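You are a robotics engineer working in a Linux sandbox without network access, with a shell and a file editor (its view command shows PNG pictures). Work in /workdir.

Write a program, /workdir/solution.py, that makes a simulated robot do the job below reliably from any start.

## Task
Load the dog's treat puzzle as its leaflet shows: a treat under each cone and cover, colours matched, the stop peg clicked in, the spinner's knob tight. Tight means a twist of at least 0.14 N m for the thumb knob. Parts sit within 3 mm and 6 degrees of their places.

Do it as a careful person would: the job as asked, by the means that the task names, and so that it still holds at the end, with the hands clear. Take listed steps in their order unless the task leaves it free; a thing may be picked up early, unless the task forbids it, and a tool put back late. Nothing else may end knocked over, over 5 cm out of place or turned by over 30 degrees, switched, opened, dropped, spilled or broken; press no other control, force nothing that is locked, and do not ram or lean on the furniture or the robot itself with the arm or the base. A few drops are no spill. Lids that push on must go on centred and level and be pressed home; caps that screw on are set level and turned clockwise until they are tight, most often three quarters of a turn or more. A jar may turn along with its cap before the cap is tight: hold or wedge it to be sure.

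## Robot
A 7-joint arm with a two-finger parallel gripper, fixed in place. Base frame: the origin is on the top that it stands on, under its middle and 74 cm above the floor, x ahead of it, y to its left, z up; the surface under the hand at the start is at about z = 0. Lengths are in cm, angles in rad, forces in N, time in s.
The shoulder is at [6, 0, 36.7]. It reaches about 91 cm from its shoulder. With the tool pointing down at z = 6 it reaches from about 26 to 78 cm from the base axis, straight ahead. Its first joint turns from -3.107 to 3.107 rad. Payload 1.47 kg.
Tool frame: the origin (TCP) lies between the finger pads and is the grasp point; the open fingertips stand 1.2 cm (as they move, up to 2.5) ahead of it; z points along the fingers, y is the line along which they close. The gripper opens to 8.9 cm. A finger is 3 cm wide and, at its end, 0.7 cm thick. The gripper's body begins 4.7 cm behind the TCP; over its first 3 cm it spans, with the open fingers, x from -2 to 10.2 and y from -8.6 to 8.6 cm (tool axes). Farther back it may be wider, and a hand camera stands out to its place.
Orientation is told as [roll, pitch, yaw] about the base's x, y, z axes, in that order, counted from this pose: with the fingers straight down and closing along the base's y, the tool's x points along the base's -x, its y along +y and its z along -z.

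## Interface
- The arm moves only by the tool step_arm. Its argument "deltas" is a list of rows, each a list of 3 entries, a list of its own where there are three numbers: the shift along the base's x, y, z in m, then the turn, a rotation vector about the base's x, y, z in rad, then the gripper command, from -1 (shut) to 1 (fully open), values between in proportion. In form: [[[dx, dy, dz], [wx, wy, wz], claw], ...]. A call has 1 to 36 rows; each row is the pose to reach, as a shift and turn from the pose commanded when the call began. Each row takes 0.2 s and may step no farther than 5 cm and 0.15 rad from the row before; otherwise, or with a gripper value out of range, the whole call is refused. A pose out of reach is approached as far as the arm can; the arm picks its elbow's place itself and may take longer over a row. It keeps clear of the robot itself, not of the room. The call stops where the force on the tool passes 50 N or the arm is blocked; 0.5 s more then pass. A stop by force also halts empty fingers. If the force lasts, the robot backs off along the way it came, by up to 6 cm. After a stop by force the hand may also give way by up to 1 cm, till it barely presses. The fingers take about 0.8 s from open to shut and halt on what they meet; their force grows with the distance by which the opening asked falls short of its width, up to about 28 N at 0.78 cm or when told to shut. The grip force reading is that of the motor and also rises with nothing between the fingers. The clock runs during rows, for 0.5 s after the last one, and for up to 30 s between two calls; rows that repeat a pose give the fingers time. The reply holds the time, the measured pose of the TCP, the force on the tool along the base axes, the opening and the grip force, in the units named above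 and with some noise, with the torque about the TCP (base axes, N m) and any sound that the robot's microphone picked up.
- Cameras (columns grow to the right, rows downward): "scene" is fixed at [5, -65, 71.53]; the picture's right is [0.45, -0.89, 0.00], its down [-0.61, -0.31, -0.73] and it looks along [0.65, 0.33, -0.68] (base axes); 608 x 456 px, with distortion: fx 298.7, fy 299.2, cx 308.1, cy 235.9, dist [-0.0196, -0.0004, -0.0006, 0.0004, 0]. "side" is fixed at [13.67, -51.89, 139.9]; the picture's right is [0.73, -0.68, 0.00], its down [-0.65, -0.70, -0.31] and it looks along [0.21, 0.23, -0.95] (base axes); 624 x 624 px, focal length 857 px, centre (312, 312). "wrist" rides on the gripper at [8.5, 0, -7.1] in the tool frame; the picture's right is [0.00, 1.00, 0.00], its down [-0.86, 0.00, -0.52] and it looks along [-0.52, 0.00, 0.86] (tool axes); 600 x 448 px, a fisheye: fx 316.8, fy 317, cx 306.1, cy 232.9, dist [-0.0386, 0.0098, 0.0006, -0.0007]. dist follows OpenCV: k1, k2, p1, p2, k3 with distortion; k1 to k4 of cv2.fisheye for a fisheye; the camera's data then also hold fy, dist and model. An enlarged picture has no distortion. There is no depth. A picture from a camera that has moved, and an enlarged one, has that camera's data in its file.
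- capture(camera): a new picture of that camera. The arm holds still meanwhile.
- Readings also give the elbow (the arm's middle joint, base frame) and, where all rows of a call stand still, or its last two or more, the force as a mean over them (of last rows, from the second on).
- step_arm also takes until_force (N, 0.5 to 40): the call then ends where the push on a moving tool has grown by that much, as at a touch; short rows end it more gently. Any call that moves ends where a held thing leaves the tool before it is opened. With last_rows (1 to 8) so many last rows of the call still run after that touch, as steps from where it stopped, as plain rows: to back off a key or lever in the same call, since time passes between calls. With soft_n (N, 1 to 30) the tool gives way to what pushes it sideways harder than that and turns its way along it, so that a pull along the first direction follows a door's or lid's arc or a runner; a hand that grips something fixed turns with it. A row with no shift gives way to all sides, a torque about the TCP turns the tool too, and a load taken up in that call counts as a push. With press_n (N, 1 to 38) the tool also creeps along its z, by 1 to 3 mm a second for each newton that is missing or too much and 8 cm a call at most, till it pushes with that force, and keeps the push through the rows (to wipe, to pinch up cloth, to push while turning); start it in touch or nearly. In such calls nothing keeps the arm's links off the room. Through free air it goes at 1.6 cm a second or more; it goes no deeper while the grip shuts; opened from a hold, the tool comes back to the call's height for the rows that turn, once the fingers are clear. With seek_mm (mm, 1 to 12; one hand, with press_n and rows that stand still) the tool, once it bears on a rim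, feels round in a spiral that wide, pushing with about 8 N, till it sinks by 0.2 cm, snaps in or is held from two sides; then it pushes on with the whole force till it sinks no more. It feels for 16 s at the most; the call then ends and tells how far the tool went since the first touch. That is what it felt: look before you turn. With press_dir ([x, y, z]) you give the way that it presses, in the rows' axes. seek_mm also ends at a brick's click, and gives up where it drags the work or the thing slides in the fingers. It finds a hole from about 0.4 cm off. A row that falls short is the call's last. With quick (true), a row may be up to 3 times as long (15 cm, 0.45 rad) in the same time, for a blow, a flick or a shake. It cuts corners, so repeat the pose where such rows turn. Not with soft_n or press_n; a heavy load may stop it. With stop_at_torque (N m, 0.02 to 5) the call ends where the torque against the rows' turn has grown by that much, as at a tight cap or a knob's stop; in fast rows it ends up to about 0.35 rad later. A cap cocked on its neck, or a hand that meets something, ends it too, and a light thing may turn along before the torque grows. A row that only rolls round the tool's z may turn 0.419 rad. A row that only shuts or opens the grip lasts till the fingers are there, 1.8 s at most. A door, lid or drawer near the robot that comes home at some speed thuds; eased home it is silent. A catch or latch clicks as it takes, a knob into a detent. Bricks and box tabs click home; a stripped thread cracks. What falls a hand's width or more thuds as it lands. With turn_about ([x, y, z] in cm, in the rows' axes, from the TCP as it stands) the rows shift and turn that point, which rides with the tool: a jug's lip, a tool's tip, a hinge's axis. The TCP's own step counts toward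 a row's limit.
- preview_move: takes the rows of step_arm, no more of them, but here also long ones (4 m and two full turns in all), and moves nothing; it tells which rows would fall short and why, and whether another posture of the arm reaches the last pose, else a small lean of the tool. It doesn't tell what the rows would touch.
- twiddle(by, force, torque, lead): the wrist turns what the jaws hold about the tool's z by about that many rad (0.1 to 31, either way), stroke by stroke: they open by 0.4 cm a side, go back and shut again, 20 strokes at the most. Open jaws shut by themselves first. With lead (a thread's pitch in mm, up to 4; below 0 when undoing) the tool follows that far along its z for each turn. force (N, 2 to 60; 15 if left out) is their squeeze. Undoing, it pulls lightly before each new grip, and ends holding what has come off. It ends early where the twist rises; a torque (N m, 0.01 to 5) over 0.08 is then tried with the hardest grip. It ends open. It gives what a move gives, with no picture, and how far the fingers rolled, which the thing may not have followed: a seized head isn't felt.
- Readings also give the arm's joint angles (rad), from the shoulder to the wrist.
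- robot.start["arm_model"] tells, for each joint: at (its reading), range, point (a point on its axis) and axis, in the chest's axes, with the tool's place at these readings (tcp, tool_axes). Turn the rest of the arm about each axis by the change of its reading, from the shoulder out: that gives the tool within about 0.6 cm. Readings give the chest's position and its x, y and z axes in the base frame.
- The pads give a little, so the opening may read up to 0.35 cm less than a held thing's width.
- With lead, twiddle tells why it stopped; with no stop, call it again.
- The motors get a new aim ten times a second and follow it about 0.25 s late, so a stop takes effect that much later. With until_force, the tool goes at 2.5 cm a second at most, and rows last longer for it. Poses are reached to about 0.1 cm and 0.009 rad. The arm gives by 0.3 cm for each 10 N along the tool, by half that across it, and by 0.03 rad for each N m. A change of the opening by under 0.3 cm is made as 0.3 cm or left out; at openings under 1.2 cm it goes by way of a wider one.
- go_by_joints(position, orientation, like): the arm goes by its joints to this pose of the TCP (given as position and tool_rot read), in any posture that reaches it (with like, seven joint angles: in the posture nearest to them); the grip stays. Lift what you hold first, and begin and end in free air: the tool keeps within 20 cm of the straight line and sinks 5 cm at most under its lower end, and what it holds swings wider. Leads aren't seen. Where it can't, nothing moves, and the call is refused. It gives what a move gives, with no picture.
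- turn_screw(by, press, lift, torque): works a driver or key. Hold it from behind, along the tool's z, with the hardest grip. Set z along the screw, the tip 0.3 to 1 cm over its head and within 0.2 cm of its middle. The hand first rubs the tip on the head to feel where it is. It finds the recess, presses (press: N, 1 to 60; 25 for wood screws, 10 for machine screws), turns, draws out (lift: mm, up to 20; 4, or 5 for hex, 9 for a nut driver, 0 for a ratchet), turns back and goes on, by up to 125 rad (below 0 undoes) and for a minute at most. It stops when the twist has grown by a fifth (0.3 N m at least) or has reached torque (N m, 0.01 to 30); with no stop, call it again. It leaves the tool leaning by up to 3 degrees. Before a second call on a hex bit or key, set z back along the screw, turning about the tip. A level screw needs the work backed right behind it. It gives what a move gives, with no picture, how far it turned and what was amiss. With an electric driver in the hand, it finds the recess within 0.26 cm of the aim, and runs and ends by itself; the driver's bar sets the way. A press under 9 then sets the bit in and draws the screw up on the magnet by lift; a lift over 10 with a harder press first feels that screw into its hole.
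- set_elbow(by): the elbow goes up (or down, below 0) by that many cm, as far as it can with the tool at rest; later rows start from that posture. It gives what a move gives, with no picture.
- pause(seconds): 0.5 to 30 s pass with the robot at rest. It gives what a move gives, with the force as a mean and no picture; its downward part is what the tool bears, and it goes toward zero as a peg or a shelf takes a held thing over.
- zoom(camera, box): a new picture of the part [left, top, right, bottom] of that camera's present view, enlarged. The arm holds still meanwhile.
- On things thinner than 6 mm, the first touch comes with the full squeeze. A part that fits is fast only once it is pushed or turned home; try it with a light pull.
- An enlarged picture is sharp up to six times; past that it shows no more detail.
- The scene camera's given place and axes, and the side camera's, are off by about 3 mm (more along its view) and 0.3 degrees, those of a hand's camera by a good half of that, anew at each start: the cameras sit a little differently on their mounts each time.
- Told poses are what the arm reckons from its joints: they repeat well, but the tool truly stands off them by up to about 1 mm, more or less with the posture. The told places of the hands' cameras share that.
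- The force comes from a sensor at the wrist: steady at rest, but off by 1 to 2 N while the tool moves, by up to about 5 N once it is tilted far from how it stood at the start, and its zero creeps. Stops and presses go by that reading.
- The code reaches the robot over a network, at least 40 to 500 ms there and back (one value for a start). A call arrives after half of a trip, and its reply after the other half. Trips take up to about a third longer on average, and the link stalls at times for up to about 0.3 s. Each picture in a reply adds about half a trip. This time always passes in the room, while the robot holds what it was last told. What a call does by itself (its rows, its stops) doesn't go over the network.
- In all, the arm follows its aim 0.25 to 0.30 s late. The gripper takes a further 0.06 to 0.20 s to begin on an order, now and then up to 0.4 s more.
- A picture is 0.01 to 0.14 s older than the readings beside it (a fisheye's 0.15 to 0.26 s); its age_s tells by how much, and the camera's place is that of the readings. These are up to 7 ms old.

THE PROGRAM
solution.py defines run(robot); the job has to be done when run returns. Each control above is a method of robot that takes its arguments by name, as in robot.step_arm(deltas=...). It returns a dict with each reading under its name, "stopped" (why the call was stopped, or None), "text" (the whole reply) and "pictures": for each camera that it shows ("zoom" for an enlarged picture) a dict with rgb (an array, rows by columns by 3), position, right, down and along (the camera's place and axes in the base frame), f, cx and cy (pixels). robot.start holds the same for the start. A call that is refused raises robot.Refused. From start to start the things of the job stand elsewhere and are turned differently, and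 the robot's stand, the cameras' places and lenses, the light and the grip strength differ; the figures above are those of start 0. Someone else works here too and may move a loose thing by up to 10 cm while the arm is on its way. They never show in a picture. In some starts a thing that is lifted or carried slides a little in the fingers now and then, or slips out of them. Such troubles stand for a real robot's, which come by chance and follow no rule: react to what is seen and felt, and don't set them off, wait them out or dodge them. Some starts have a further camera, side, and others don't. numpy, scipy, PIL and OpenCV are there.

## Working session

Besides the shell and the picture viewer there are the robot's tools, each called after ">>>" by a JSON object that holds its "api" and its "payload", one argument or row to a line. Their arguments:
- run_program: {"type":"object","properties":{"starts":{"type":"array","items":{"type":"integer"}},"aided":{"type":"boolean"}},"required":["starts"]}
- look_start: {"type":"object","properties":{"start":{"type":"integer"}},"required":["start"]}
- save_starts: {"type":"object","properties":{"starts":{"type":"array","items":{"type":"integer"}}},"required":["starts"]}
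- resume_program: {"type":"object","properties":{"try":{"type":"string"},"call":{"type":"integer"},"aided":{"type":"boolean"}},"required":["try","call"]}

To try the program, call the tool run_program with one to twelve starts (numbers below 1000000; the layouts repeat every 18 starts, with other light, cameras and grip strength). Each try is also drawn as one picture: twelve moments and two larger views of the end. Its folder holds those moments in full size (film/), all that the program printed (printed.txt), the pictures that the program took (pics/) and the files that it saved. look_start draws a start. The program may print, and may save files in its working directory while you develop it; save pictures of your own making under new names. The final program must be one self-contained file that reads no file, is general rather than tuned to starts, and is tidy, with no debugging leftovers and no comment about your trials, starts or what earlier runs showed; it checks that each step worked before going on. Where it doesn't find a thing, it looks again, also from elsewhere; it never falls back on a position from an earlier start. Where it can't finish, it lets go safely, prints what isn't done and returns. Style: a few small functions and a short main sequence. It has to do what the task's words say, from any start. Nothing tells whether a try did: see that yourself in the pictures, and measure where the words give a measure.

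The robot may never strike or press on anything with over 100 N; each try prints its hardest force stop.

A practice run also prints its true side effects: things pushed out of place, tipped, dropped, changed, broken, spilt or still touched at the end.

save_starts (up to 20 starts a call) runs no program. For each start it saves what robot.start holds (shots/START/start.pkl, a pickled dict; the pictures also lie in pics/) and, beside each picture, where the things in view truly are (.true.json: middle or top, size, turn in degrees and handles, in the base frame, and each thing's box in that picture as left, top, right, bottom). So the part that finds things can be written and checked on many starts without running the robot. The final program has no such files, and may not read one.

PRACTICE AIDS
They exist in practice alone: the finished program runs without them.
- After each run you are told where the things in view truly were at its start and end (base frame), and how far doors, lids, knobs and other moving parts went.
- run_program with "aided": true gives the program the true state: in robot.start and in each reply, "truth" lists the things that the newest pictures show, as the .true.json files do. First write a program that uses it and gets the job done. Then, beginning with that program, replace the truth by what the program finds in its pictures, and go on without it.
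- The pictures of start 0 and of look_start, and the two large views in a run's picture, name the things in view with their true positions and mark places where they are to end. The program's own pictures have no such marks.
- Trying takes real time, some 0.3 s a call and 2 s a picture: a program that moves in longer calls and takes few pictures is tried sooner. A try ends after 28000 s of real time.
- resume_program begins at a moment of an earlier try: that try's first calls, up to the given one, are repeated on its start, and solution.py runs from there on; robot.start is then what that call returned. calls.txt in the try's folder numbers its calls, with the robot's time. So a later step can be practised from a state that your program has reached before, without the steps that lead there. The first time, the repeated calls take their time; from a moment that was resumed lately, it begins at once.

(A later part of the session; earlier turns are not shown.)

```bash
cd /workdir; cat src/4_plan.py; cat tools/t_route.py tools/t_routes.sh
```

```text
# ---------------------------------------------------------------- planning

LEANS = np.radians([0, 8, -8, 15, -15, 22, -22, 30, -30, 37, 44, 50, 56])
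OPEN, LET_GO = 1.5, 0.8  # how much wider than a part the fingers stand to come to it, and to leave it
APPROACH, LIFT = 7.0, 3.5
HEIGHTS = (0, 7, 8.5, 10, 11.5, 13, 15, 18, 24, 31, 38)  # at which the tool may travel
HOLDS = [(0.5, 0, 0.9), (0.5, 0, 0.5), (0.5, 0.7, 0.6), (0.5, -0.7, 0.6),  # on a fallen part: how far up its axis,
         (1.0, 0, 0.6), (1.0, 0, 0.3)]  # and how far the fingertips stand aside and beyond that point
RESTS = [(11.5, -4.5), (9.5, -1.0), (3.0, 1.0), (12.5, 8.0)]  # flat places on the board


def hand_balls(gap):
    """The hand as balls in the tool frame: centres, and radii that hold a safety margin."""
    boxes = zip(finger_boxes(gap) + PALM_BOXES + [CAMERA_BOX], [0, 0.1, 0.4, 0.6] * 2 + [0.8] * 4)
    balls = [(point, margin) for box, margin in boxes for point in box_points(box, 0.75 + 1.5 * margin)]
    return np.array([point for point, _ in balls]), np.array([margin for _, margin in balls])


def grip_on(kind, heading, lean):
    """The tool's pose on a part, in the part's frame. A leaning hand holds with its fingers' lower corners."""
    aside = min(0.9, 1.5 * abs(lean))
    corner = kind.grip_height - min(0.35, 1.4 * abs(lean))
    height = corner + (1.5 - aside) * np.sin(abs(lean)) + 0.6 * np.cos(lean)
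    return tool_pose((0, 0, height), heading, lean) @ frame(np.sign(lean) * aside, 0, 0.6 - tip_reach(kind.width))


def backed(poses, distance):
    """Tool poses drawn back from a grip, between straight up and along the fingers."""
    poses = np.array(poses)
    poses[..., :3, 3] += distance * unit([0, 0, 1] - poses[..., :3, 2])
    return poses


class Scene:
    """What is known to stand on the table."""

    def __init__(self):
        self.board = self.leaflet = None
        self.loose = []
        self.fitted = []  # things in their places, with poses in the board's frame
        self.homes = []  # points of the table on which parts stood at first

    def things(self):
        return self.loose + [Thing(thing.kind, self.board @ thing.pose) for thing in self.fitted]

    def bodies(self, solids):
        return [apply(self.board, solid.points) for solid in solids]

    def lacks(self, kind):
        return sum(thing.kind is kind for thing in self.loose + self.fitted) < kind.count

    def floor(self, kind, point):
        """The height at which a part stands at this point: on the table, on the board or in a well."""
        spot = apply(inv(self.board), point)[0] * [1, 1, 0]
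        if kind is TREAT and np.linalg.norm(spot[:2] - WELLS, axis=1).min() < 1.2:
            return WELL_FLOOR
        return BOARD_TOP if SLAB.distance(spot + [0, 0, 1]) < 0 else 0.0

    def add(self, new):
        """Take note of a loose thing, unless a better sighting speaks against it."""
        twins = [thing for thing in self.loose + self.fitted if thing.kind is new.kind and new.kind.count == 1]
        rivals = twins + [thing for thing in self.loose if apart(thing.pose, new.pose) < 2.2]
        if all(thing.quality <= new.quality and thing not in self.fitted for thing in rivals):
            self.loose = [thing for thing in self.loose if thing not in rivals] + [new]

    def obstacles(self):
        """Poses with their solids, and a margin to keep from them."""
        found = [(np.eye(4), STAND, 0.5)]
        if self.leaflet is not None:
            found += [(self.leaflet @ EASEL_SLOPE, [EASEL_SOLID], 0.3), (self.leaflet, [WALL], 0)]
        elif self.board is not None:
            found.append((self.board, BACKYARD, 0))
        if self.board is not None:
            found.append((self.board, BOARD_SOLIDS, 0))
        return found + [(thing.pose, thing.kind.solids, 0.2) for thing in self.things()]

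    def clearances(self, centres, radii, skip=None):
        """For each set of balls, its distances from the table and from every obstacle, as far as they are small."""
        found = [(centres[..., 2] - radii).min(1)]
        for pose, solids, margin in self.obstacles():
            if skip is None or pose is not skip.pose:
                local = apply(inv(pose), centres)
                corners, border = np.vstack([solid.points for solid in solids]), radii[:, None] + 4
                near = np.all((local > corners.min(0) - border) & (local < corners.max(0) + border), -1)
                distances = np.full(near.shape, np.inf)
                distances[near] = np.min([solid.distance(local[near]) for solid in solids], axis=0)
                found.append((distances - radii).min(1) - margin)
        return np.array(found)

    def room(self, poses, joints, gap, skip=None, load=None):
        """The clearances of the hand, its load and the forearm at these tool poses and joint angles."""
        points, radii = hand_balls(gap)
        if load:
            points = np.vstack([points, apply(load.pose, load.kind.points[::3])])
            radii = np.pad(radii, (0, len(points) - len(radii)))
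        links = chain(joints)
        arm = [apply(poses, [[0, 0, -23]]), apply(links[:, 4], [[0, 0, -back] for back in (0, 9, 18)]), links[:, 3:4, :3, 3]]
        return self.clearances(np.concatenate([apply(poses, points), *arm], 1), np.append(radii, [6, 6.5, 5.5, 6, 8]), skip)

    def costs(self, poses, gap, skip=None, least=0.1):
        """How awkward each tool pose is; infinite where it is out of reach or nearer than `least` to something."""
        poses = np.array(poses)
        joints = easy_joints(poses)
        play = leeway(joints, poses)
        bent_back = np.maximum(0.3 - joints[:, 5], 0) * np.linalg.norm(poses[:, :2, 2], axis=1)  # there the wrist may flip
        costs = joints ** 2 @ [0, 0, 0.4, 0, 0.3, 0, 0.15] + 6 * bent_back + 12 * np.maximum(0.5 - play, 0) ** 2
        reached = play > 0.22
        costs[~reached] = np.inf
        if reached.any():
            room = self.room(poses[reached], joints[reached], gap, skip)
            costs[reached] += np.where(room.min(0) < least, np.inf, (np.maximum(1.3 - room[1:], 0) ** 2).sum(0))
        return costs

    def pick_costs(self, tools, thing):
        """The cost of coming to a thing with each of these tool poses."""
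        stages = [(APPROACH, OPEN), (LIFT, OPEN), (0, OPEN), (0, 0)]
        return sum(self.costs(backed(tools, back), thing.kind.width + slack, thing) for back, slack in stages) / 2.5

    def place_costs(self, places, grip, thing):
        """The cost of letting go of a thing at each of these poses, with the tool at `grip` on it."""
        drops = places[:, 2, 3] - places[:, 2, 3].min()
        return self.costs(places @ grip, thing.kind.width + LET_GO, thing) + 1.5 * drops

    def grasp(self, thing, places, steepest=np.inf, headings=None):
        """The best tool pose on a standing thing from which it can be brought to one of these poses, or None."""
        kind, best, least = thing.kind, None, np.inf
        for lean in LEANS[abs(LEANS) <= steepest]:
            for heading in headings or kind.twists:
                grip, cost = grip_on(kind, heading, lean), 6 * abs(lean) + abs(np.sin(2 * heading))
                if cost < least:
                    tools = thing.pose @ kind.turns @ grip
                    picks = cost + self.pick_costs(tools, thing)
                    cost = picks.min() + (self.place_costs(places, grip, thing).min() if picks.min() < least else 0)
                    if cost < least:
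                        best, least = tools[picks.argmin()], cost
        return best

    def any_grasp(self, thing):
        """A tool pose on a thing, however it lies, from which it can be put down nearest to upright, or None."""
        kind = thing.kind
        leans = np.radians(np.arange(-180, 180, 7.5))
        holds = list(product(kind.twists, HOLDS))
        grips = np.array([[tool_pose((0, 0, kind.grip_height + up), heading, lean) @ frame(aside, 0, depth - tip_reach(kind.width))
                           for heading, (up, aside, depth) in holds] for lean in leans])
        tools = thing.pose @ kind.turns[:, None, None] @ grips
        slope, downward = abs(tools[..., 2, 1]), -tools[..., 2, 2]
        unturned = np.maximum(np.maximum(leans - 1.1, -leans - 0.4), 0)[:, None]
        costs = 8 * unturned + 2 * np.arccos(np.clip(downward, -1, 1)) + 5 * slope + [0.3 * HOLDS.index(hold) for _, hold in holds]
        usable = (slope < slope.min() + 0.15) & (downward > 0.5)
        tools, costs = tools[usable], costs[usable]
        for batch in np.array_split(costs.argsort(), len(costs) // 200 + 1):
            totals = costs[batch] + self.pick_costs(tools[batch], thing)
            if totals.min() < np.inf:
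                return tools[batch[totals.argmin()]]
        return None

    def rest(self, load):
        """A tool pose at which to put the load down on a free and handy place, as near to upright as may be."""
        spots = np.vstack([apply(self.board, [[*spot, BOARD_TOP] for spot in RESTS]), *self.homes])
        upright = np.arctan2(load.pose[0, 2], -load.pose[2, 2])
        gap = load.kind.width + LET_GO
        tools, costs = [], []
        for lean in np.unique(np.clip(upright, -np.arange(0.1, 1.4, 0.12), np.arange(0.1, 1.4, 0.12))):
            tool = tool_pose((0, 0, 0), 0, lean)
            part, fingers = Thing(load.kind, tool @ load.pose), apply(tool, hand_balls(gap)[0])
            lowest = min(np.vstack(part.bodies())[:, 2].min(), fingers[:, 2].min() - 0.25)
            tool = shifted(tool, -np.append(part.middle()[:2], lowest))
            for spot in spots:
                bearing, radius = posture(frame(*spot))[:2]
                for heading in np.arange(-1.8, 1.9, 0.6):
                    tools.append(frame(*spot, bearing + heading) @ tool)
                    costs.append(10 * tilt_of(part.pose) * (1 + spot[2] / 10) + max(0, 28 - radius, radius - 64))
        tools = np.array(tools)
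        points = apply(tools @ load.pose, load.kind.points[::3])
        points[..., 2] = BOARD_TOP + 0.8
        free = self.clearances(points, np.zeros(points.shape[1]))[1:].min(0)
        costs = np.where(free > 0.7, costs + np.maximum(3 - free, 0) + self.costs(tools, gap), np.inf)
        if costs.min() == np.inf:
            raise Trouble(f"there is no place to put the {load.kind.name} down")
        return tools[costs.argmin()]

    def touch_pose(self, point, stances, stroke=(0, 0, 0)):
        """A tool pose that sets the shut fingertips on a point, best side by side along `stroke`, or None.
        A stance is a lean, and how far the tips' middle then stands aside."""
        tools, costs = [], []
        for (lean, aside), turn in product(stances, np.arange(24) * np.pi / 12):
            tools.append(tool_pose(point, np.arctan2(stroke[1], stroke[0]) + turn, lean) @ frame(aside, 0, -tip_reach(0)))
            costs.append(30 * abs(lean) + 5 * abs(tools[-1][:3, 0] @ stroke))
        skip = Thing(None, self.board) if 0 < self.floor(TREAT, point) < BOARD_TOP else None  # they may enter a well
        costs = np.array(costs) + self.costs(tools, 0, skip) + self.costs([raised(tool, 4) for tool in tools], 0)
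        return tools[costs.argmin()] if costs.min() < np.inf else None

    def ways_out(self, thing):
        """Level directions from a thing, those that lead to the most room and into easy reach first; with some
        chance in it, so that a way that failed isn't kept to."""
        middle, angles = thing.middle(), np.arange(12) * np.pi / 6
        ways = np.column_stack([np.cos(angles), np.sin(angles), 0 * angles])
        probes = [*middle[:2], self.floor(PEG, middle) + 0.5] + 3 * ways[:, None] + 2.5 * ways
        free = self.clearances(probes.reshape(-1, 1, 3), np.zeros(1), thing).min(0).reshape(12, 12) > 0.3
        radii = np.linalg.norm((middle + 3 * ways - SHOULDER)[:, :2], axis=1)
        return ways[np.argsort(0.02 * abs(radii - 45) - free.mean(1) + np.random.uniform(0, 0.35, 12))]

    def viewpoint(self, point, distance, gap, heading, best_lean):
        """A tool pose that shows this point from that far or farther, best with this lean and this heading from outward."""
        bearing = np.arctan2(point[1], point[0] - SHOULDER[0])
        turns, leans = np.array(list(product(np.linspace(-2.4, 2.4, 13), np.radians([-10, 0, 15, 30, 45, 60])))).T
        tools = [tool_pose((0, 0, 0), bearing + turn, lean) for turn, lean in zip(turns, leans)]
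        for far in (distance, distance + 10, distance + 20):
            poses = [shifted(tool, point - apply(tool @ CAMERA, [0, 0, far])[0]) for tool in tools]
            costs = self.costs(poses, gap, least=2.0)
            costs += 8 * abs(leans - best_lean) if heading is None else 3 * abs(leans - best_lean) + 2 * abs(turns - heading)
            if costs.min() < np.inf:
                return poses[costs.argmin()]
        return pose_at([np.clip(bearing, -1.5, 1.5), 42, 33, 0, -0.5, 0])

    def route(self, hand, goal, load=None, wound=np.inf):
        """Poses from the hand to a tool pose, or None: the lowest way that is roomy, or else the roomiest. No joint
        may come to its end on it. `wound` bounds the arm's roll at the goal, and every joint's turn in four rows."""
        start, end, tips = hand.posture, posture(goal), np.array([hand.pose, goal])
        outs = (0, 4) if min(start[1], end[1]) < 28 else (0,)  # a step away from the stand before rising
        ways = []
        for out, height, radii in product(outs, HEIGHTS, ((0, 100), (28, 64), (38, 55), (50, 55))):
            ends = np.array([start] * 4 + [end] * 4)
            ends[1:7, 1] += out * (ends[1:7, 1] < 28)
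            ends[2:6, 2] = np.maximum(ends[2:6, 2], height)
            ends[3:5, 1] = np.clip(ends[3:5, 1], *radii)
            ways.append(np.array(sweep(ends) + [goal] * 2))
        least = min(0.12, leeway(hand.joints[None], tips[:1])[0] - 0.02)
        roomiest, most = None, -np.inf
        for poses, joints in zip(ways, trace(hand.joints, ways)):
            steady = max(4 * abs(np.diff(joints, axis=0)).max(), *abs(joints[-1, [2, 4]])) < wound and abs(joints[-1, 0]) < min(wound + 1.1, 2.8)
            if steady and leeway(joints, poses).min() > max(least, 0):
                room = self.room(poses, joints, hand.gap, load=load).min(0)
                at_tips = self.room(tips, np.array([hand.joints, joints[-1]]), hand.gap, load=load).min(0)
                away = np.linalg.norm(poses[:, None, :3, 3] - tips[:, :3, 3], axis=-1)
                spare = (room - np.minimum((at_tips - 0.1 + 0.15 * away).min(1), 1.5)).min()
                if spare > 0:
                    return list(poses)
                if spare > most + 0.1 and room.min() > min(0.2, at_tips.min() - 0.4):
                    roomiest, most = list(poses), spare
        return roomiest
import sys; sys.path[:0]=['/workdir','/workdir/tools']
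from t_plan import *; import kin
class Fake:
    class Refused(Exception): pass
    def __init__(s,i):
        s.q=np.array(pickle.load(open(f'/workdir/shots/{i}/start.pkl','rb'))['joint angles']); s.gap=8.9; s.hits=[]; s.tag=''; s.rows=0; s.start=s.reply(); s.worst=np.zeros(7); s.low=99
    def reply(s):
        T=chain(s.q[None])[0,7]
        return dict(position=T[:3,3],tool_rot=Rotation.from_matrix(T[:3,:3]*[-1,1,-1]).as_euler('xyz'),finger_gap=s.gap,stopped=None,**{'joint angles':s.q})
    def step_arm(s,deltas,**o):
        T=chain(s.q[None])[0,7]
        for d,w,c in deltas:
            G=shifted(T,np.array(d)*100); G[:3,:3]=twist([0,0,0,*w])[:3,:3]@T[:3,:3]; s.rows+=1
            s.q=drawn_to(s.q[None],G[None],3)[0]; s.worst=np.maximum(s.worst,abs(s.q)); s.low=min(s.low,chain(s.q[None])[0,3,2,3])
            if np.any(s.q<kin.RG[:,0]) or np.any(s.q>kin.RG[:,1]):
                if s.tag not in s.hits: s.hits.append(s.tag)
                s.q=np.clip(s.q,*kin.RG.T)
        s.gap=(c+1)*FULL_GAP/2
        return s.reply()
    def set_elbow(s,by):
        T=chain(s.q[None])[0,7]; s.el+=1
        for _ in range(150):
            z=chain(s.q[None])[0,3,2,3]; g=(chain(s.q+1e-3*np.eye(7))[:,3,2,3]-z); q=drawn_to((s.q+.05*unit(g))[None],T[None],3)[0]
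            if chain(q[None])[0,3,2,3]<z+.002 or leeway(q[None],T[None])[0]<.15: break
            s.q=q
        return s.reply()
    el=0
    def go_by_joints(s,position,orientation,like):
        G=frame(*position,*orientation[::-1])@np.diag([-1.,1,-1,1]); s.q=drawn_to(np.array([like]),G[None],5)[0]; s.re.append(s.tag); return s.reply()
for i in map(int,sys.argv[1:] or range(18)):
    R=Fake(i); R.re=[]; w=Worker(R); s=w.scene=scene(i); h=w.hand; w.feel_load=lambda:0; wells=list(WELLS); fails=[]; T=[]; out=[]; t0=time.time()
    def go(goal,tag):
        R.tag=tag; t=time.time()
        try: w.travel(goal)
        except Trouble as e: print(tag,h.posture,h.joints,leeway(h.joints[None],h.pose[None]),s.room(h.pose[None],h.joints[None],h.gap).min(),'->',posture(goal)); fails.append(tag+':'+str(e)[:14]); R.q=easy_joints(goal[None])[0]; h.read(R.reply())
        T.append(time.time()-t); R.tag=tag+'+'
    def pick(th,g):
        k=th.kind; h.set_gap(k.width+OPEN); go(backed(g,APPROACH),k.colour+' app'); h.straight(g); h.set_gap(k.width); s.loose.remove(th); w.load=Thing(k,inv(g)@th.pose); h.straight(backed(g,LIFT))
    def drop(tool): h.straight(tool); h.set_gap(w.load.kind.width+LET_GO); w.load=None; h.straight(raised(tool,5))
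    h.straight(raised(h.pose,max(0,33-h.pose[2,3])))
    for p in w.on_board([(0,3),(27,0),(-27,0)]): go(s.viewpoint(p,40,8.9,0,.45),'survey')
    for a in (-1.6,0,1.6): go(s.viewpoint(w.on_board([(0,0)])[0],24,8.9,a,0),'close')
    for th in sorted(s.loose,key=lambda t:KINDS.index(t.kind)):
        k=th.kind; steep=1; hover=2.8
        if k is TREAT: x=wells.pop(0); stops=[frame(*x,.9+z) for z in DROPS]
        elif k in COVERS: stops=[frame(*MOUTH,BOARD_TOP)]
        elif k is PEG: stops=[frame(*PEG_HOLE,1.6)]; hover=3.2
        elif k in CONES: stops=[frame(*RINGS[k.colour],2.8)]
        elif k is BONE: stops=[frame(*POST,2.8)]; hover=4.5
        else: stops=[frame(*POST,4.4)]; steep=0
        places=(s.board@np.array(stops)[:,None]@k.turns).reshape(-1,4,4)
        g=s.grasp(th,places,steep); st=''
        if g is None:
            g=s.any_grasp(th); st='S'+desc(g)+'>'
            if g is None: fails.append(k.name+' NO GRASP'); continue
            pick(th,g); r=s.rest(w.load); go(raised(r,2.5),k.colour+' ASIDE'); th.pose=r@w.load.pose; drop(r); s.loose.append(th); g=s.grasp(th,places,steep)
            if g is None: fails.append(k.name+' NO 2nd GRASP'); continue
        if st or abs(posture(g)[4])>.01: out.append(k.colour[:3]+':'+st+desc(g))
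        pick(th,g); c=s.place_costs(places,inv(w.load.pose),w.load); P=places[c.argmin()]; tool=P@inv(w.load.pose); go(raised(tool,hover),k.colour+' BRING'); drop(tool)
        if k in COVERS:
            th.pose=P; s.loose.append(th); stops=[frame(*SLOTS[k.colour],BOARD_TOP)]; slots=s.board@stops[0]@k.turns; g=s.grasp(th,slots,headings=[np.pi/2])
            if g is None: fails.append('slide')
            else:
                go(backed(g,APPROACH),'slide'); h.straight(g); slot=min(slots,key=lambda x:abs(wrap(yaw_of(x)-yaw_of(P)))); h.straight(slot@inv(P)@g); h.straight(raised(h.pose,5))
            s.loose.remove(th)
        go(s.viewpoint((s.board@stops[0])[:3,3],20,k.width+.8,None,0 if k in CONES else .5),k.colour+' look')
        if k is not TREAT: s.fitted.append(Thing(k,stops[-1]))
    print(i,f'{time.time()-t0:.0f}s max {max(T):.1f} rows {R.rows} low {R.low:.0f}',R.worst[::2],*out,'REGROUP',R.el,R.re,'HITS',R.hits,'FAILS',fails,flush=True)
cd /workdir; export OMP_NUM_THREADS=1; (python3 tools/t_route.py 0 1 2 3 4 5 6 7 8 > /tmp/a.txt 2>&1 &  python3 tools/t_route.py 9 10 11 12 13 14 15 16 17 > /tmp/b.txt 2>&1; wait); cat /tmp/a.txt /tmp/b.txt | sed -E 's/\] [a-z]{3}:.*REGROUP/] R/'
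```

```bash
cd /workdir; sed -n 1,300p src/5_job.py
```

```text
# ---------------------------------------------------------------- looking about

SEARCH = [(26, 0), (-26, 0), (0, 0), (24, -18), (-24, -18), (0, -22), (42, 0), (-42, 0), (28, 18), (-28, 18)]  # board frame


class Scout:
    """The hand, what it holds and what its camera has told of the table."""

    def __init__(self, robot):
        self.robot, self.hand, self.scene = robot, Hand(robot), Scene()
        self.load = None  # the held thing, with its pose in the tool frame
        self.lost = {}  # where a kind of part went missing
        self.troubles = 0  # since the last step that was finished

    def grips(self, kind):
        return kind.width - kind.squeeze + 0.08 < self.hand.gap < kind.width + 0.5 and self.hand.reply["grasp_force"] > 1.5

    def feel_load(self):
        if self.load and not self.grips(self.load.kind):
            kind, self.load = self.load.kind, None
            self.lost[kind] = self.hand.pose[:3, 3]
            raise Trouble(f"the {kind.name} slipped out of the fingers")

    def travel(self, goal):
        """Go to a tool pose. Where that doesn't work, raise the elbow, and then change the arm's whole posture."""
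        hand = self.hand
        for attempt, wound in enumerate((1.45, 2.6 if self.load else 1.45, 2.7, np.inf)):
            if attempt == 1:
                hand.read(self.robot.set_elbow(by=40))
            elif attempt > 1:
                self.regroup(goal)
            if way := self.scene.route(hand, goal, self.load, wound):
                hand.follow(way)
            self.feel_load()
            if hand.at(goal, 0.6):
                return
        raise Trouble("the arm did not get to its goal")

    def regroup(self, goal):
        """Go high up, and there into the posture from which the arm comes down to this goal with ease."""
        hand, scene = self.hand, self.scene
        above = [0 if scene.board is None else posture(scene.board)[0], 42, 35]
        turns = product((hand.posture[3], 0, -1.5, 1.5), (hand.posture[4], 0), [0])
        ways = (scene.route(hand, pose_at([*above, *turn]), self.load) for turn in turns)
        if (way := next(filter(None, ways), None)) and hand.follow(way) and hand.at(way[-1], 3):
            rise = sweep([posture(goal), np.append(above, posture(goal)[3:])]) or [goal]
            hand.swing(rise[-1], trace(easy_joints(goal[None])[0], [rise])[0][-1])
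        self.feel_load()

    def look_at(self, point, distance, heading=0.0, lean=0.45):
        self.travel(self.scene.viewpoint(point, distance, self.hand.gap, heading, lean))
        return self.hand.look()

    def on_board(self, spots):
        return list(apply(self.scene.board, [[*spot, BOARD_TOP] for spot in spots]))

    def find_the_board(self, views, bearings):
        """Find the board in these pictures, or else from high up at these bearings."""
        while views or bearings:
            if not views:
                self.travel(pose_at([bearings.pop(0), 42, 33, 0, -0.5, 0]))
                views = [self.hand.look()]
            board = find_board(views.pop(0))
            if board is not None:
                self.scene.board = board
                return
        raise Trouble("the board was not found")

    def survey(self):
        """Find the board, the leaflet and the parts, and how the camera sits on the hand."""
        hand, scene, start = self.hand, self.scene, self.robot.start
        views = [View(start["pictures"]["scene"]), hand.view(start)]
        hand.straight(raised(hand.pose, max(0, 33 - hand.pose[2, 3])))
        self.find_the_board(views, [hand.posture[0], 0, -0.6, 0.6])
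        views = [self.look_at(point, 40) for point in self.on_board([(0, 3), (27, 0), (-27, 0)])]
        scene.board = fit(views, BOARD_MODEL, scene.board, ON_TABLE, (1.5, 0.8, 0.4)).pose
        scene.leaflet = find_leaflet(views, scene.board).pose
        close = [self.look_at(self.on_board([(0, 0)])[0], 24, heading, 0) for heading in (-1.6, 0, 1.6)]
        hand.mount, scene.board = calibrate(close, scene.board)
        for view in views:
            view.pose = view.told @ hand.mount
            self.notice(view)
        for heading, point in product((-1.2, 1.2), self.on_board(SEARCH[:2])):
            if any(scene.lacks(kind) for kind in KINDS):
                self.notice(self.look_at(point, 32, heading, 0.15))
        scene.homes = [thing.pose[:3, 3] for thing in scene.loose]

    def notice(self, view):
        """Bring the list of things that stand on the table up to date with a picture."""
        scene = self.scene
        fixed = scene.bodies(BOARD_SOLIDS) + [STAND[0].points, apply(scene.leaflet, EASEL)]
        fixed += [body for thing in scene.things() if thing.pose[2, 3] > 0.5 for body in thing.bodies()]
        covered = view.hidden | view.paint(fixed, 0.2)

        def plain(kind, pose):
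            pixels = view.project(apply(pose, kind.points))
            return np.mean(view.lookup(covered, pixels, True)) < 0.2 and view.scale(pose[:3, 3]) > 5.5

        scene.loose = [thing for thing in scene.loose
                       if not plain(thing.kind, thing.pose) or has_colour(view, thing.kind, thing.pose)]
        for kind in KINDS:
            for found in detect(view, kind, covered):
                x, y, _ = apply(inv(scene.board), found.pose[:3, 3])[0]
                if abs(x) < 58 and abs(y) < 40 and plain(kind, found.pose):
                    scene.add(Thing(kind, found.pose, (0.15 - found.error) * min(view.scale(found.pose[:3, 3]), 8)))

    def inspect(self, kind, point):
        """Look from three sides for a part near this point, however it lies."""
        hand, scene, point = self.hand, self.scene, np.append(point[:2], 2.0)
        self.travel(raised(hand.pose, 1))
        hand.set_gap(FULL_GAP)
        known = [body for thing in scene.things() if thing.kind is kind for body in thing.bodies()]
        views = [self.look_at(point, 26, heading, lean) for heading, lean in ((-1.2, 0.1), (1.2, 0.1), (0, 1.0))]
        for view in views:
            self.notice(view)
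        known += [body for thing in scene.things() if thing.kind is not kind and not thing.in_a_well() for body in thing.bodies()]
        fixed = scene.bodies(RAILS if kind in COVERS else RING_SOLIDS.get(kind.colour, []))
        views = [view.without(known + [apply(scene.leaflet, EASEL)], 0.2).without(fixed, 0) for view in views]
        nooks = [scene.board @ nook for nook in NOOKS.get(kind, []) if apart(scene.board @ nook, frame(*point)) < 20]
        pose = find_anyhow(views, kind, point, scene.floor, nooks)
        if pose is not None:
            scene.add(Thing(kind, pose, SURE))

    def locate(self, kind):
        """The loose parts of this kind, the best seen first; looks about until none is missing."""
        points = self.on_board(SEARCH)
        if kind in self.lost:
            last_seen = self.lost.pop(kind)
            points = [last_seen] + sorted(points, key=lambda point: np.linalg.norm(point - last_seen))
            self.inspect(kind, points.pop(0))
        while self.scene.lacks(kind):
            if not points:
                raise Trouble(f"a {kind.name} was not found")
            self.inspect(kind, points.pop(0))
        return sorted((thing for thing in self.scene.loose if thing.kind is kind), key=lambda thing: -thing.quality)

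    def miss(self, thing):
        self.scene.loose = [other for other in self.scene.loose if other is not thing]
        self.lost[thing.kind] = thing.middle()

    def measure(self, view, thing, share=0.0):
        """The pose of a thing in a close view, or None if it isn't about where it should be, or less than this
        share of its outline is seen."""
        kind, eye, scene = thing.kind, view.pose[:3, 3], self.scene
        others = [other for other in scene.things() if np.linalg.norm(offset(other.pose, thing.pose)[0]) > 1]
        confusing = [body for other in others for body in other.bodies()
                     if other.kind is kind or np.linalg.norm(other.middle() - eye) < np.linalg.norm(thing.middle() - eye)]
        on_board = scene.floor(kind, thing.pose[:3, 3]) > 0
        view = view.without(confusing + scene.bodies(RAILS + ([] if on_board else [SLAB])))
        rim = BOARD_TOP * (on_board and tilt_of(thing.pose) < UPRIGHT)
        ring = scene.bodies(solid for solid in RING_SOLIDS.get(kind.colour, []) if apart(scene.board @ frame(*solid.at), thing.pose) < 2)
        turns = (0, np.pi / 2) if kind in COVERS and thing.quality < SURE else (0,)
        found = min((fit_part([view], kind, thing.pose @ frame(yaw=turn), rim, ring) for turn in turns),
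                    key=lambda found: found.error)
        cocked = ring and found.share < 0.88 and apart(fit_part([view.without(ring, 0)], kind, thing.pose).pose, thing.pose) > 0.38
        return found.pose if found.shows(kind) and found.share > share and has_colour(view, kind, found.pose) and not cocked else None

    def check_board(self, view, part):
        """Place the board anew by a close view that also shows this part; finds it again if it has been moved."""
        view = view.without([body for thing in [*self.scene.things(), part] for body in thing.bodies()])
        found = fit([view], BOARD_MODEL, self.scene.board, (0.3, 0.3, 0.03, 0, 0, 0.015), (0.8, 0.4, 0.2, 0.12))
        if found.share > 0.5 and found.hits > 30:
            self.scene.board = frame(*found.pose[:2, 3], 0, yaw_of(found.pose))
            return True
        self.find_the_board([], [posture(self.scene.board)[0] + turn for turn in (0, 0.4, -0.4)])
        return False

    def sight(self, goal, share=0.0):
        """The pose of a part that stands at or near its goal, or None if three close looks don't show it."""
        for heading in (None, 1.6, -1.6):
            point = apply(self.scene.board, goal.middle())[0]
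            view = self.look_at(point, 20, heading, 0 if goal.kind in CONES else 0.5)
            if self.check_board(view, Thing(goal.kind, self.scene.board @ goal.pose)):
                seen = self.measure(view, Thing(goal.kind, self.scene.board @ goal.pose, SURE), share)
                if seen is not None:
                    return seen
        return None

    def confirm(self, goal, slack=None):
        """See that a part sits at its goal; gives its pose."""
        seen, wanted = self.sight(goal), self.scene.board @ goal.pose
        if seen is None:
            self.miss(Thing(goal.kind, wanted))
        elif np.any(np.abs([*(inv(wanted) @ seen)[:2, 3], yaw_of(inv(wanted) @ seen)]) > (slack or goal.kind.slack)):
            self.scene.add(Thing(goal.kind, seen, SURE))
        else:
            return seen
        raise Trouble(f"the {goal.kind.name} is not in its place")

    def review(self):
        """Look again at the fitted parts that lie open, and strike out those that have been disturbed; tells
        whether all was well."""
        scene, count = self.scene, len(self.scene.fitted)
        for goal in list(scene.fitted):
            if goal.kind is not TREAT or sum(apart(scene.board @ goal.pose, thing.pose) < 3 for thing in scene.things()) == 1:
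                scene.fitted.remove(goal)
                with suppress(Trouble):
                    self.confirm(goal)
                    scene.fitted.append(goal)
        return len(scene.fitted) == count

    def started(self, goal, reach=(0.7, 0.7)):
        """The loose part that already stands at this goal, within that reach along the board's x and y, or None."""
        if self.scene.lacks(goal.kind) and (seen := self.sight(goal, 0.92)) is not None:
            self.scene.add(Thing(goal.kind, seen, SURE))
            self.lost.pop(goal.kind, None)
        for thing in self.locate(goal.kind):
            spot = apply(inv(self.scene.board @ goal.pose), thing.pose[:3, 3])[0]
            if tilt_of(thing.pose) < UPRIGHT and np.all(abs(spot[:2]) < reach):
                return thing
        return None


# ---------------------------------------------------------------- handling

ASIDES = [(0, 0, 0)] + [radius * frame(yaw=np.radians(first + turn))[:3, 0]  # where a hole is felt for
                        for radius, first in ((0.18, 0), (0.32, 30)) for turn in (0, 180, 60, 240, 120, 300)]


class Worker(Scout):
    def reach_for(self, thing, grasp):
        """Put the open fingers round a thing; tells whether that worked, and else backs off."""
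        if grasp is None:
            self.miss(thing)
            raise Trouble(f"there is no way to grip the {thing.kind.name}")
        hand, planned, grip = self.hand, thing.pose, inv(thing.pose) @ grasp
        hand.set_gap(thing.kind.width + OPEN)
        self.travel(backed(grasp, APPROACH))
        seen = self.measure(hand.look(), thing)
        if seen is None:
            self.miss(thing)
            return False
        thing.pose, thing.quality = seen, SURE
        if apart(planned, seen) > 1.2 or np.linalg.norm(offset(planned, seen)[1]) > 0.3:
            return False
        grasp = seen @ grip
        hand.straight(backed(grasp, 4.5))
        hand.weigh()
        if hand.straight(grasp, 0.5, until_force=4):
            return True
        hand.straight(backed(grasp, APPROACH))
        self.miss(thing)
        return False

    def grip(self, thing, grasp):
        """Close the fingers on a thing; tells whether they hold it, and else backs off."""
        hand, kind, planned = self.hand, thing.kind, thing.pose
        if not self.reach_for(thing, grasp):
            return False
        hand.set_gap(kind.width - kind.squeeze)
        if not self.grips(kind):
            hand.set_gap(kind.width + OPEN)
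            hand.straight(backed(hand.pose, APPROACH))
            self.miss(thing)
            return False
        self.load = Thing(kind, inv(grasp) @ planned)  # the fingers centre it between them
        self.load.pose[[0, 2], 3] = (inv(hand.pose) @ thing.pose)[[0, 2], 3]
        self.scene.loose.remove(thing)
        return True

    def lift(self, goal):
        """Lift the load to this tool pose; it is let go if it sticks or slips."""
        if not self.hand.pull(goal) or not self.grips(self.load.kind):
            self.miss(self.let_go())

    def pick(self, thing, grasp):
        """Take a thing up: along its own axis if it may stand in a hole or on the post."""
        if self.grip(thing, grasp):
            on_board = self.scene.floor(thing.kind, thing.middle()) > 0
            axis = thing.pose[:3, 2] if tilt_of(thing.pose) < 0.8 else np.array([0, 0, 1])
            self.lift(shifted(self.hand.pose, LIFT * axis) if on_board else backed(self.hand.pose, LIFT))
        return self.load is not None

    def poke(self, point, stroke):
        """Set the shut fingertips at a point and push along a level stroke; tells whether there was room for that."""
        hand, tool = self.hand, self.scene.touch_pose(point, [(lean, 0) for lean in LEANS[::2]], unit(stroke))
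        if tool is not None:
            hand.set_gap(0)
            self.travel(raised(tool, 4))
            if hand.straight(tool, 0.3, until_force=3):
                hand.straight(shifted(tool, stroke), 0.15, until_force=3)
            hand.straight(raised(hand.pose, 5))
        return tool is not None

    def shove(self, thing):
        """Push a thing that can't be gripped where it lies towards more room."""
        middle = thing.middle()
        for way, height in product(self.scene.ways_out(thing), (-0.3, 0.3, 0.8)):
            behind = ((np.vstack(thing.bodies()) - middle) @ way).min() - 1.3
            if self.poke(middle + behind * way + [0, 0, height], 3.2 * way):
                break
        self.miss(thing)

    def bring(self, places, hover):
        """Hold the load over the handiest of these poses on the board, lined up by eye; gives the tool's pose for it."""
        hand, scene = self.hand, self.scene
        for _ in range(4):
            costs = scene.place_costs(scene.board @ places, inv(self.load.pose), self.load)
```

```bash
cd /workdir; sed -n 300,570p src/5_job.py; cat src/dbg.py
```

```text
            costs = scene.place_costs(scene.board @ places, inv(self.load.pose), self.load)
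            if costs.min() == np.inf:
                return None
            place = places[costs.argmin()]
            self.travel(raised(scene.board @ place @ inv(self.load.pose), hover))
            self.check_board(hand.look(), Thing(self.load.kind, hand.pose @ self.load.pose))
            tool = scene.board @ place @ inv(self.load.pose)
            if hand.at(raised(tool, hover), 0.6):
                return tool
        raise Trouble(f"the {self.load.kind.name} could not be lined up")

    def fetch(self, kind, poses, hover=2.5, steepest=np.inf):
        """Take a part and hold it over one of these poses. One that has fallen over, or that can't be gripped as it
        must be, is first stood on a handier place."""
        scene = self.scene
        places = (np.array(poses)[:, None] @ kind.turns).reshape(-1, 4, 4)
        for _ in range(8):
            if self.load:
                self.put_aside()
                if self.troubles and not self.review():
                    raise Trouble("a part that was in its place has been disturbed")
            things = [thing for thing in self.locate(kind) if not thing.in_a_well()]
            things = [thing for thing in things if scene.floor(kind, thing.middle())] or things  # strays on the board first
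            grasps = ((thing, scene.grasp(thing, scene.board @ places, steepest)) for thing in things if tilt_of(thing.pose) < UPRIGHT)
            thing, grasp = next(((thing, grasp) for thing, grasp in grasps if grasp is not None), (things[0], None))
            if grasp is not None:
                if self.pick(thing, grasp) and (tool := self.bring(places, hover)) is not None:
                    return tool
            elif (grasp := scene.any_grasp(thing)) is not None:
                self.pick(thing, grasp)
            else:
                self.shove(thing)
        raise Trouble(f"the {kind.name} could not be picked up")

    def insert(self, tool, start, rim, depth):
        """Feel the load into its hole or onto its post. It is in once it is `depth` lower than where it bears on the
        rim, which is `rim` over its seat, or more if it has slid in the fingers."""
        hand = self.hand
        for aside in ASIDES:
            rim = max(rim, self.lower(shifted(tool, aside), start))
            height = hand.settle() - tool[2, 3]
            self.feel_load()
            if height < rim - depth:
                return
            hand.pull(raised(hand.pose, max(start - height, 0.5)))
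        raise Trouble(f"the {self.load.kind.name} did not go down to its seat")

    def lower(self, tool, start=1.2, end=-0.3):
        """Bring the tool down until it touches; gives its height over that pose."""
        hand = self.hand
        hand.straight(raised(tool, min(start, hand.pose[2, 3] - tool[2, 3])), 1.0)
        self.feel_load()
        hand.weigh()
        hand.straight(raised(tool, end), 0.15, until_force=3)
        self.feel_load()
        return hand.pose[2, 3] - tool[2, 3]

    def let_go(self):
        """Open the fingers and lift them clear; gives the thing as it was left."""
        hand, kind = self.hand, self.load.kind
        thing = Thing(kind, hand.pose @ self.load.pose, SURE)
        hand.set_gap(kind.width + LET_GO)
        self.load = None
        hand.straight(raised(hand.pose, 5))
        return thing

    def set_down(self, tool):
        """Put the load on a flat place; gives it as it was left."""
        self.lower(tool, end=-0.5)
        thing = self.let_go()
        if tilt_of(thing.pose) < UPRIGHT:
            point = thing.middle()
            thing.pose = frame(*point[:2], self.scene.floor(thing.kind, point), yaw_of(thing.pose))
            self.scene.loose.append(thing)
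        else:
            self.miss(thing)
        return thing

    def put_aside(self):
        tool = self.scene.rest(self.load)
        self.travel(raised(tool, 2.5))
        self.set_down(tool)

    def free_the_hand(self):
        """Put down what the hand still holds."""
        if self.load:
            self.lift(raised(self.hand.pose, LIFT))
        if self.load:
            self.put_aside()

    def touch(self, tool):
        """Set the shut fingertips down softly at this pose; gives their height over it."""
        hand = self.hand
        hand.set_gap(0)
        self.travel(raised(tool, 4))
        hand.straight(raised(tool, 1.8))
        hand.straight(raised(tool, 0.7), 0.15, until_force=2)
        hand.weigh()
        if hand.at(raised(tool, 0.7), 0.2):
            hand.straight(raised(tool, -0.3), 0.028, until_force=1.5)
        return hand.pose[2, 3] - tool[2, 3]


# ---------------------------------------------------------------- the steps

DROPS = (1.6, 1.9, 2.2, 2.5, 2.8, 3.1, 3.8)  # from which a treat may fall into its well
IN_A_WELL = [(lean, 1.2 * lean) for lean in (0, -0.07, -0.14, -0.2, -0.27)]  # stances of the shut fingers
ON_THE_PEG = [(lean, 1.4 * np.sign(lean)) for lean in (0, -0.25, 0.25, -0.5, 0.5)]


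def drop_treat(worker, goal):
    """Let a treat go as deep in its well as the fingers allow, and draw it to the middle with their tips."""
    hand, scene = worker.hand, worker.scene
    if fallen_in := worker.started(goal):
        scene.loose.remove(fallen_in)
    else:
        worker.lower(worker.fetch(TREAT, [raised(goal.pose, drop) for drop in DROPS], 3.0), end=0)
        worker.let_go()
    for _ in range(4):
        seen, well = worker.confirm(goal, 0.9), scene.board @ goal.pose
        stroke = unit(well[:3, 3] - seen[:3, 3]) * min(apart(seen, well), 0.4)
        top = well[:3, 3] + [0, 0, TREAT.height]
        if apart(seen, well) < 0.2 or (tool := scene.touch_pose(top - stroke / 2, IN_A_WELL, unit(stroke))) is None:
            return
        if worker.touch(tool) < 0.2:
            hand.push(3)
            hand.follow([shifted(hand.pose, stroke * k / 5) for k in (1, 2, 3, 4, 5, 5)])
        hand.straight(raised(hand.pose, 5))


def slide_cover(worker, goal):
    """Lay a cover before the channel's mouth and push it in, loose between the fingers so that the rails guide it."""
    hand, scene, kind = worker.hand, worker.scene, goal.kind
    thing = (worker.started(goal, (MOUTH[0] - 1.5 - goal.pose[0, 3], 0.5))
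             or worker.set_down(worker.fetch(kind, [frame(*MOUTH, BOARD_TOP)])))
    slots = scene.board @ goal.pose @ kind.turns
    if not worker.reach_for(thing, scene.grasp(thing, slots, headings=[np.pi / 2])):
        raise Trouble(f"the {kind.name} could not be reached")
    hand.set_gap(kind.width + 0.5)
    slot = min(slots, key=lambda slot: abs(wrap(yaw_of(slot) - yaw_of(thing.pose))))
    play = unit(slot[:3, 3] - thing.pose[:3, 3]) * (hand.gap - 2.05) / 2
    hand.straight(shifted(slot @ inv(thing.pose) @ hand.pose, play), 0.5, until_force=3)
    hand.set_gap(kind.width + 1.3)
    hand.straight(raised(hand.pose, 5))
    scene.loose.remove(thing)
    worker.confirm(goal)


def press_peg(worker, peg):
    """Press on the top of a peg that stands at its hole; tells whether it is then home."""
    hand, scene = worker.hand, worker.scene
    scene.loose.remove(peg)
    home = frame(*peg.pose[:2, 3], PEG_FLOOR)
    tool, height = scene.touch_pose(raised(home, PEG.height)[:3, 3], ON_THE_PEG), 0.4
    if tool is not None:
        if worker.touch(tool) < 0.7:
            hand.press_home(tool[2, 3] - 0.2, hand.pose)
        height = hand.pose[2, 3] - tool[2, 3]
        hand.straight(raised(hand.pose, 5))
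    if "snap" in hand.heard or height < 0.15:
        return True
    scene.loose.append(Thing(PEG, raised(home, height), SURE))
    return False


def click_peg(worker, goal):
    """Feel the peg into its hole and press it until it snaps in: on its top, if the grip isn't firm enough."""
    hand = worker.hand
    if "snap" not in hand.heard and not ((peg := worker.started(goal)) and press_peg(worker, peg)):
        tool = worker.fetch(PEG, [goal.pose], 3.2)
        worker.insert(tool, 2.1, 1.1, 0.22)
        hand.press_home(tool[2, 3] + 0.1)
        worker.let_go()
        if "snap" not in hand.heard:
            worker.lost[PEG] = hand.pose[:3, 3]
            raise Trouble("the stop peg has not clicked in")
    worker.confirm(goal)


def seat_cone(worker, goal):
    """Stand a cone in its ring."""
    if fallen_in := worker.started(goal, 0.4):
        worker.scene.loose.remove(fallen_in)
    else:
        worker.insert(worker.fetch(goal.kind, [goal.pose], 2.8), 1.7, 0.75, 0.4)
        worker.let_go()
    worker.confirm(goal)


def set_spinner(worker, goal):
    """Put the spinner on its post; if it is there already, push it round by an end until it lies along the board."""
    if spinner := worker.started(goal, 0.4):
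        turn = np.clip(wrap(yaw_of(worker.scene.board) - yaw_of(spinner.pose), np.pi), -0.5, 0.5)
        for end in (1, -1):
            way = np.sign(turn) * end * spinner.pose[:3, 1]
            if worker.poke(apply(spinner.pose, [4.6 * end, 0, 0.9])[0] - 3.3 * way, (0.5 + 4.6 * np.sin(abs(turn))) * way):
                break
        worker.scene.loose.remove(spinner)
    else:
        worker.insert(worker.fetch(BONE, [goal.pose], 4.5), 3.4, 1.6, 0.8)
        worker.let_go()
    worker.confirm(goal)


def screw_knob(worker, goal):
    """Set the knob on the thread and turn it until the twist asked for is reached."""
    hand, scene = worker.hand, worker.scene
    if not (knob := worker.started(goal)):
        tool = worker.fetch(KNOB, [goal.pose], 3.2, steepest=0)
    elif worker.grip(knob, scene.grasp(knob, knob.pose[None], steepest=0)):
        tool = shifted(hand.pose, (scene.board @ goal.pose - knob.pose)[:3, 3])
    else:
        raise Trouble("the thumb knob could not be gripped again")
    worker.insert(tool, 2.0, 1.05, 0.2)
    for _ in range(5):
        stop = hand.read(worker.robot.twiddle(by=31, lead=1.25, torque=0.18))["stopped"]
        if stop:
            break
    tight = "torque asked for" in str(stop) and hand.pose[2, 3] < tool[2, 3] + 0.7
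    thing = worker.let_go()
    if not tight:
        worker.miss(thing)
        raise Trouble("the thumb knob did not get tight")
    worker.confirm(goal)


STEPS = [(drop_treat, Thing(TREAT, frame(*well, WELL_FLOOR))) for well in WELLS]
STEPS += [(slide_cover, Thing(kind, frame(*SLOTS[kind.colour], BOARD_TOP))) for kind in COVERS]
STEPS += [(click_peg, Thing(PEG, frame(*PEG_HOLE, PEG_FLOOR)))]
STEPS += [(seat_cone, Thing(kind, frame(*RINGS[kind.colour], BOARD_TOP))) for kind in CONES]
STEPS += [(set_spinner, Thing(BONE, frame(*POST, BOARD_TOP))), (screw_knob, Thing(KNOB, frame(*POST, POST_SHOULDER)))]


def steps_left(worker):
    return [(action, goal) for action, goal in STEPS if goal not in worker.scene.fitted]


def next_step(worker):
    """Do the first step that is left. After trouble, and at the end, look over what has been done."""
    action, goal = steps_left(worker)[0]
    worker.free_the_hand()
    action(worker, goal)
    worker.scene.fitted.append(goal)
    if worker.troubles or not steps_left(worker):
        worker.review()
    worker.troubles = 0


def run(robot):
    worker = Worker(robot)
    for _ in range(len(STEPS) + 30):
        try:
            if not worker.scene.homes:
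                worker.survey()
            elif steps_left(worker) and worker.troubles < 7:
                next_step(worker)
        except (Trouble, robot.Refused) as trouble:
            print(f"Trouble: {trouble}.")
            worker.troubles += 1
    with suppress(Trouble, robot.Refused):
        worker.free_the_hand()
        worker.hand.straight(raised(worker.hand.pose, 8))
    if steps := steps_left(worker):
        print(f"Not done: {', '.join(goal.kind.name for _, goal in steps)}.")


# ================================================================ development only
import functools, pickle, time, traceback
np.set_printoptions(precision=2, suppress=True, linewidth=200)
NAME={'treat':'liver treat','cover':'sliding cover','peg':'stop peg','cone':'wooden cone','spinner':'bone spinner','knob':'thumb knob'}
DBG=dict(n=0,calls=-1,W=None,T=None,log=open('log.txt','w'),q=open('q.txt','w'))
def log(*a): print(f"[{DBG['calls']}]",*a,file=DBG['log'],flush=True)
_print=print
def print(*a,**k):
    if 'file' not in k: _print(f"[{DBG['calls']}] !!!",*a,file=DBG['log'],flush=True)
    _print(*a,**k)
def _truth(name,pose):
    T=[t for t in (DBG['T'] or []) if t['name']==name]
    return min(T,key=lambda t:np.hypot(*(pose[:2,3]-t['centre'][:2])),default=None)
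def _vs(kind,pose):
    t=_truth(NAME[kind.name.split()[-1]],pose)
    if t is None: return ''
    c=apply(pose,[0,0,kind.height/2])[0]
    return f" err {c-t['centre']}"+(f" yaw {np.degrees(wrap(yaw_of(pose)-np.radians(t['yaw']),np.pi)):.1f}" if kind.symmetry==2 else '')+(f" TILT {t['tilt']}" if t['tilt']>1 else '')
def _board(pose):
    t=_truth('puzzle board',pose)
    return '' if t is None else f" err {pose[:2,3]-t['centre'][:2]} {np.degrees(wrap(yaw_of(pose)-np.radians(t['yaw']))):.1f}"
def _wrap(cls,name,after):
    if not hasattr(cls,name): return
    f=getattr(cls,name)
    @functools.wraps(f)
    def g(self,*a,**k):
        pre=self.load.pose.copy() if getattr(self,'load',None) else None
        DBG['fits']=[]
        try: r=f(self,*a,**k)
        except Trouble as e:
            if not getattr(e,'seen',0): log(f"{name} TROUBLE {e} {_fits()}")
            e.seen=1; raise
        m=after(self,r,a,pre)
        if m: log(f"{name}: {m}")
        return r
    setattr(cls,name,g)
_fit=fit
def fit(*a,**k):
    r=_fit(*a,**k); DBG.setdefault('fits',[]).append(r); return r
def _fits(): return ''.join(f'(n{r.hits} s{r.share:.2f} e{r.error:.3f})' for r in DBG.get('fits',[])[-3:])
_read=Hand.read
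def _r(self,reply):
    DBG['calls']+=1
    extra=[l.split(';')[0] for l in reply['text'].split('\n') if l.split(':')[0] not in ('time','position','tool_rot','contact_force','moment','finger_gap','grasp_force','joint angles','elbow','chest position','chest axes','mean force','stops so far',"joints allow a turn about the tool's z of") and not l.startswith(('stops so far','hardest press')) and not reply.get('pictures')]
    if extra: log("  >",' | '.join(extra).replace('the force on the tool changed by as much as was asked','touch')[:300],'F',reply['contact_force'],'M',reply['moment'],'gap',reply['finger_gap'])
    r=_read(self,reply); _print(DBG['calls'],reply['time'],*np.round(self.posture,2),*reply['joint angles'],*reply['elbow'],file=DBG['q'],flush=True); return r
Hand.read=_r
_view=Hand.view
def _v(self,reply):
    if reply is not self.robot.start: DBG['calls']+=1
    DBG['T']=reply.get('truth'); return _view(self,reply)
Hand.view=_v
_look=Hand.look
def _l(self):
    v=_look(self); W=DBG['W']; s=W.scene
    pickle.dump(dict(picture={k:x for k,x in v.picture.items()},tool=self.pose,gap=self.gap,mount=self.mount,truth=DBG['T'],board=s.board,leaflet=s.leaflet,
        loose=[(KINDS.index(t.kind),t.pose) for t in s.loose],fitted=[(KINDS.index(t.kind),t.pose) for t in s.fitted],load=W.load and (KINDS.index(W.load.kind),W.load.pose)),open(f"v{DBG['calls']:03d}.pkl",'wb'))
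    return v
Hand.look=_l
_init=Worker.__init__
def _i(self,robot): DBG['W']=self; _init(self,robot)
Worker.__init__=_i
def _d(a,b):
    return f"{b[:3,3]-a[:3,3]} {np.degrees(Rotation.from_matrix(b[:3,:3]@a[:3,:3].T).as_rotvec())}"
def _result(s,goal):
    t=_truth(NAME[goal.kind.name.split()[-1]],s.scene.board@goal.pose); b=_truth('puzzle board',s.scene.board)
    if t is None or b is None: return f'{goal.kind.name} no truth'
    B=frame(*b['centre'][:2],0,np.radians(b['yaw'])); d=apply(inv(B),t['centre'])[0]-goal.pose[:3,3]-[0,0,goal.kind.height/2]
    yaw=wrap(t['yaw']-b['yaw'],180)*(goal.kind.symmetry==2)
    return f"RESULT {goal.kind.name} {d} yaw {yaw:.0f} tilt {t['tilt']} t={s.hand.reply['time']}"+(' BAD' if np.linalg.norm(d)>.3 or abs(yaw)>4 or t['tilt']>4 else '')
_wrap(Worker,'survey',lambda s,r,a,p:f"mount {_d(np.eye(4),s.hand.mount)} board{_board(s.scene.board)} leaflet {s.scene.leaflet[:2,3]} {np.degrees(yaw_of(s.scene.leaflet)):.0f}\n"+'\n'.join(f"    {t.kind.name} {t.pose[:2,3]} {t.quality:.1f}{_vs(t.kind,t.pose)}" for t in s.scene.loose))
_wrap(Worker,'measure',lambda s,r,a,p:f"{a[1].kind.name} {'MISSING' if r is None else ''} {_fits()}{_vs(a[1].kind,a[1].pose if r is None else r)}")
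_wrap(Worker,'check_board',lambda s,r,a,p:f"{r} {_fits()}{_board(s.scene.board)}")
_wrap(Worker,'touch',lambda s,r,a,p:f"{r:.2f} F {np.array(s.hand.reply['contact_force'])-s.hand.unloaded} psi {posture(a[0])[3]:.1f} lean {-np.degrees(posture(a[0])[4]):.0f}")
_wrap(Worker,'grip',lambda s,r,a,p:f"{a[0].kind.name} {r} gap {s.hand.gap} f {s.hand.reply['grasp_force']} r{posture(a[1])[1]:.0f} psi {posture(a[1])[3]:.1f} lean {-np.degrees(posture(a[1])[4]):.0f} t={s.hand.reply['time']}")
_wrap(Worker,'lower',lambda s,r,a,p:f"{r:.2f} (tool z {a[0][2,3]:.1f})")
_wrap(Worker,'confirm',lambda s,r,a,p:f'seen {(inv(s.scene.board@a[0].pose)@r)[:2,3]} '+_result(s,a[0]))
_wrap(Worker,'inspect',lambda s,r,a,p:f"{a[0].name} at {a[1][:2]} {_fits()} known "+' ; '.join(f"{t.middle()} q{t.quality:.1f} tilt {np.degrees(tilt_of(t.pose)):.0f}{_vs(t.kind,t.pose)}" for t in s.scene.loose if t.kind is a[0])+f" truth {[(t['centre'],t['tilt']) for t in DBG['T'] or [] if t['name']==NAME[a[0].name.split()[-1]] and np.hypot(*(a[1][:2]-t['centre'][:2]))<15]}")
_wrap(Worker,'shove',lambda s,r,a,p:f'SHOVE {a[0].kind.name} {a[0].middle()} to {s.hand.pose[:3,3]}')
_wrap(Worker,'review',lambda s,r,a,p:f'REVIEW left {[g.kind.name for _,g in steps_left(s)][:3]}')
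_wrap(Worker,'poke',lambda s,r,a,p:r and f'POKE from {a[0]} by {a[1]} ended {s.hand.pose[:2,3]-a[0][:2]}')
_wrap(Worker,'put_aside',lambda s,r,a,p:f'ASIDE {s.hand.posture}')
_wrap(Worker,'insert',lambda s,r,a,p:f'IN at {s.hand.pose[:3,3]-a[0][:3,3]}')
_wrap(Hand,'push',lambda s,r,a,p:f"{a[0]:.0f} at {s.pose[:3,3]} F {s.reply['contact_force']}")
_wrap(Worker,'regroup',lambda s,r,a,p:f"unflip for {posture(a[0])} {'LOADED' if s.load else ''} q {s.hand.joints}")
_follow=Hand.follow
def _f(self,poses,**o):
    q0=self.joints; t0=self.reply['time']; q=trace(q0,[poses])[0]; r=_follow(self,poses,**o); m=leeway(q,np.array(poses)).min()
    if r and len(poses)>1 and 'press_n' not in o and (abs(q[-1]-self.joints).max()>.15 or m<.05): log(f'ODD joints: leeway {m:.2f} step {abs(np.diff(q,axis=0)).max():.2f} rows {len(poses)} took {self.reply["time"]-t0:.1f} r {self.posture[1]:.0f} from {q0} expected {q[-1]} got {self.joints}')
    return r
Hand.follow=_f
_run=run
def run(robot):
    t=time.process_time()
    try: _run(robot)
    except Exception: print(traceback.format_exc())
    log(f'cpu {time.process_time()-t:.0f}')
```

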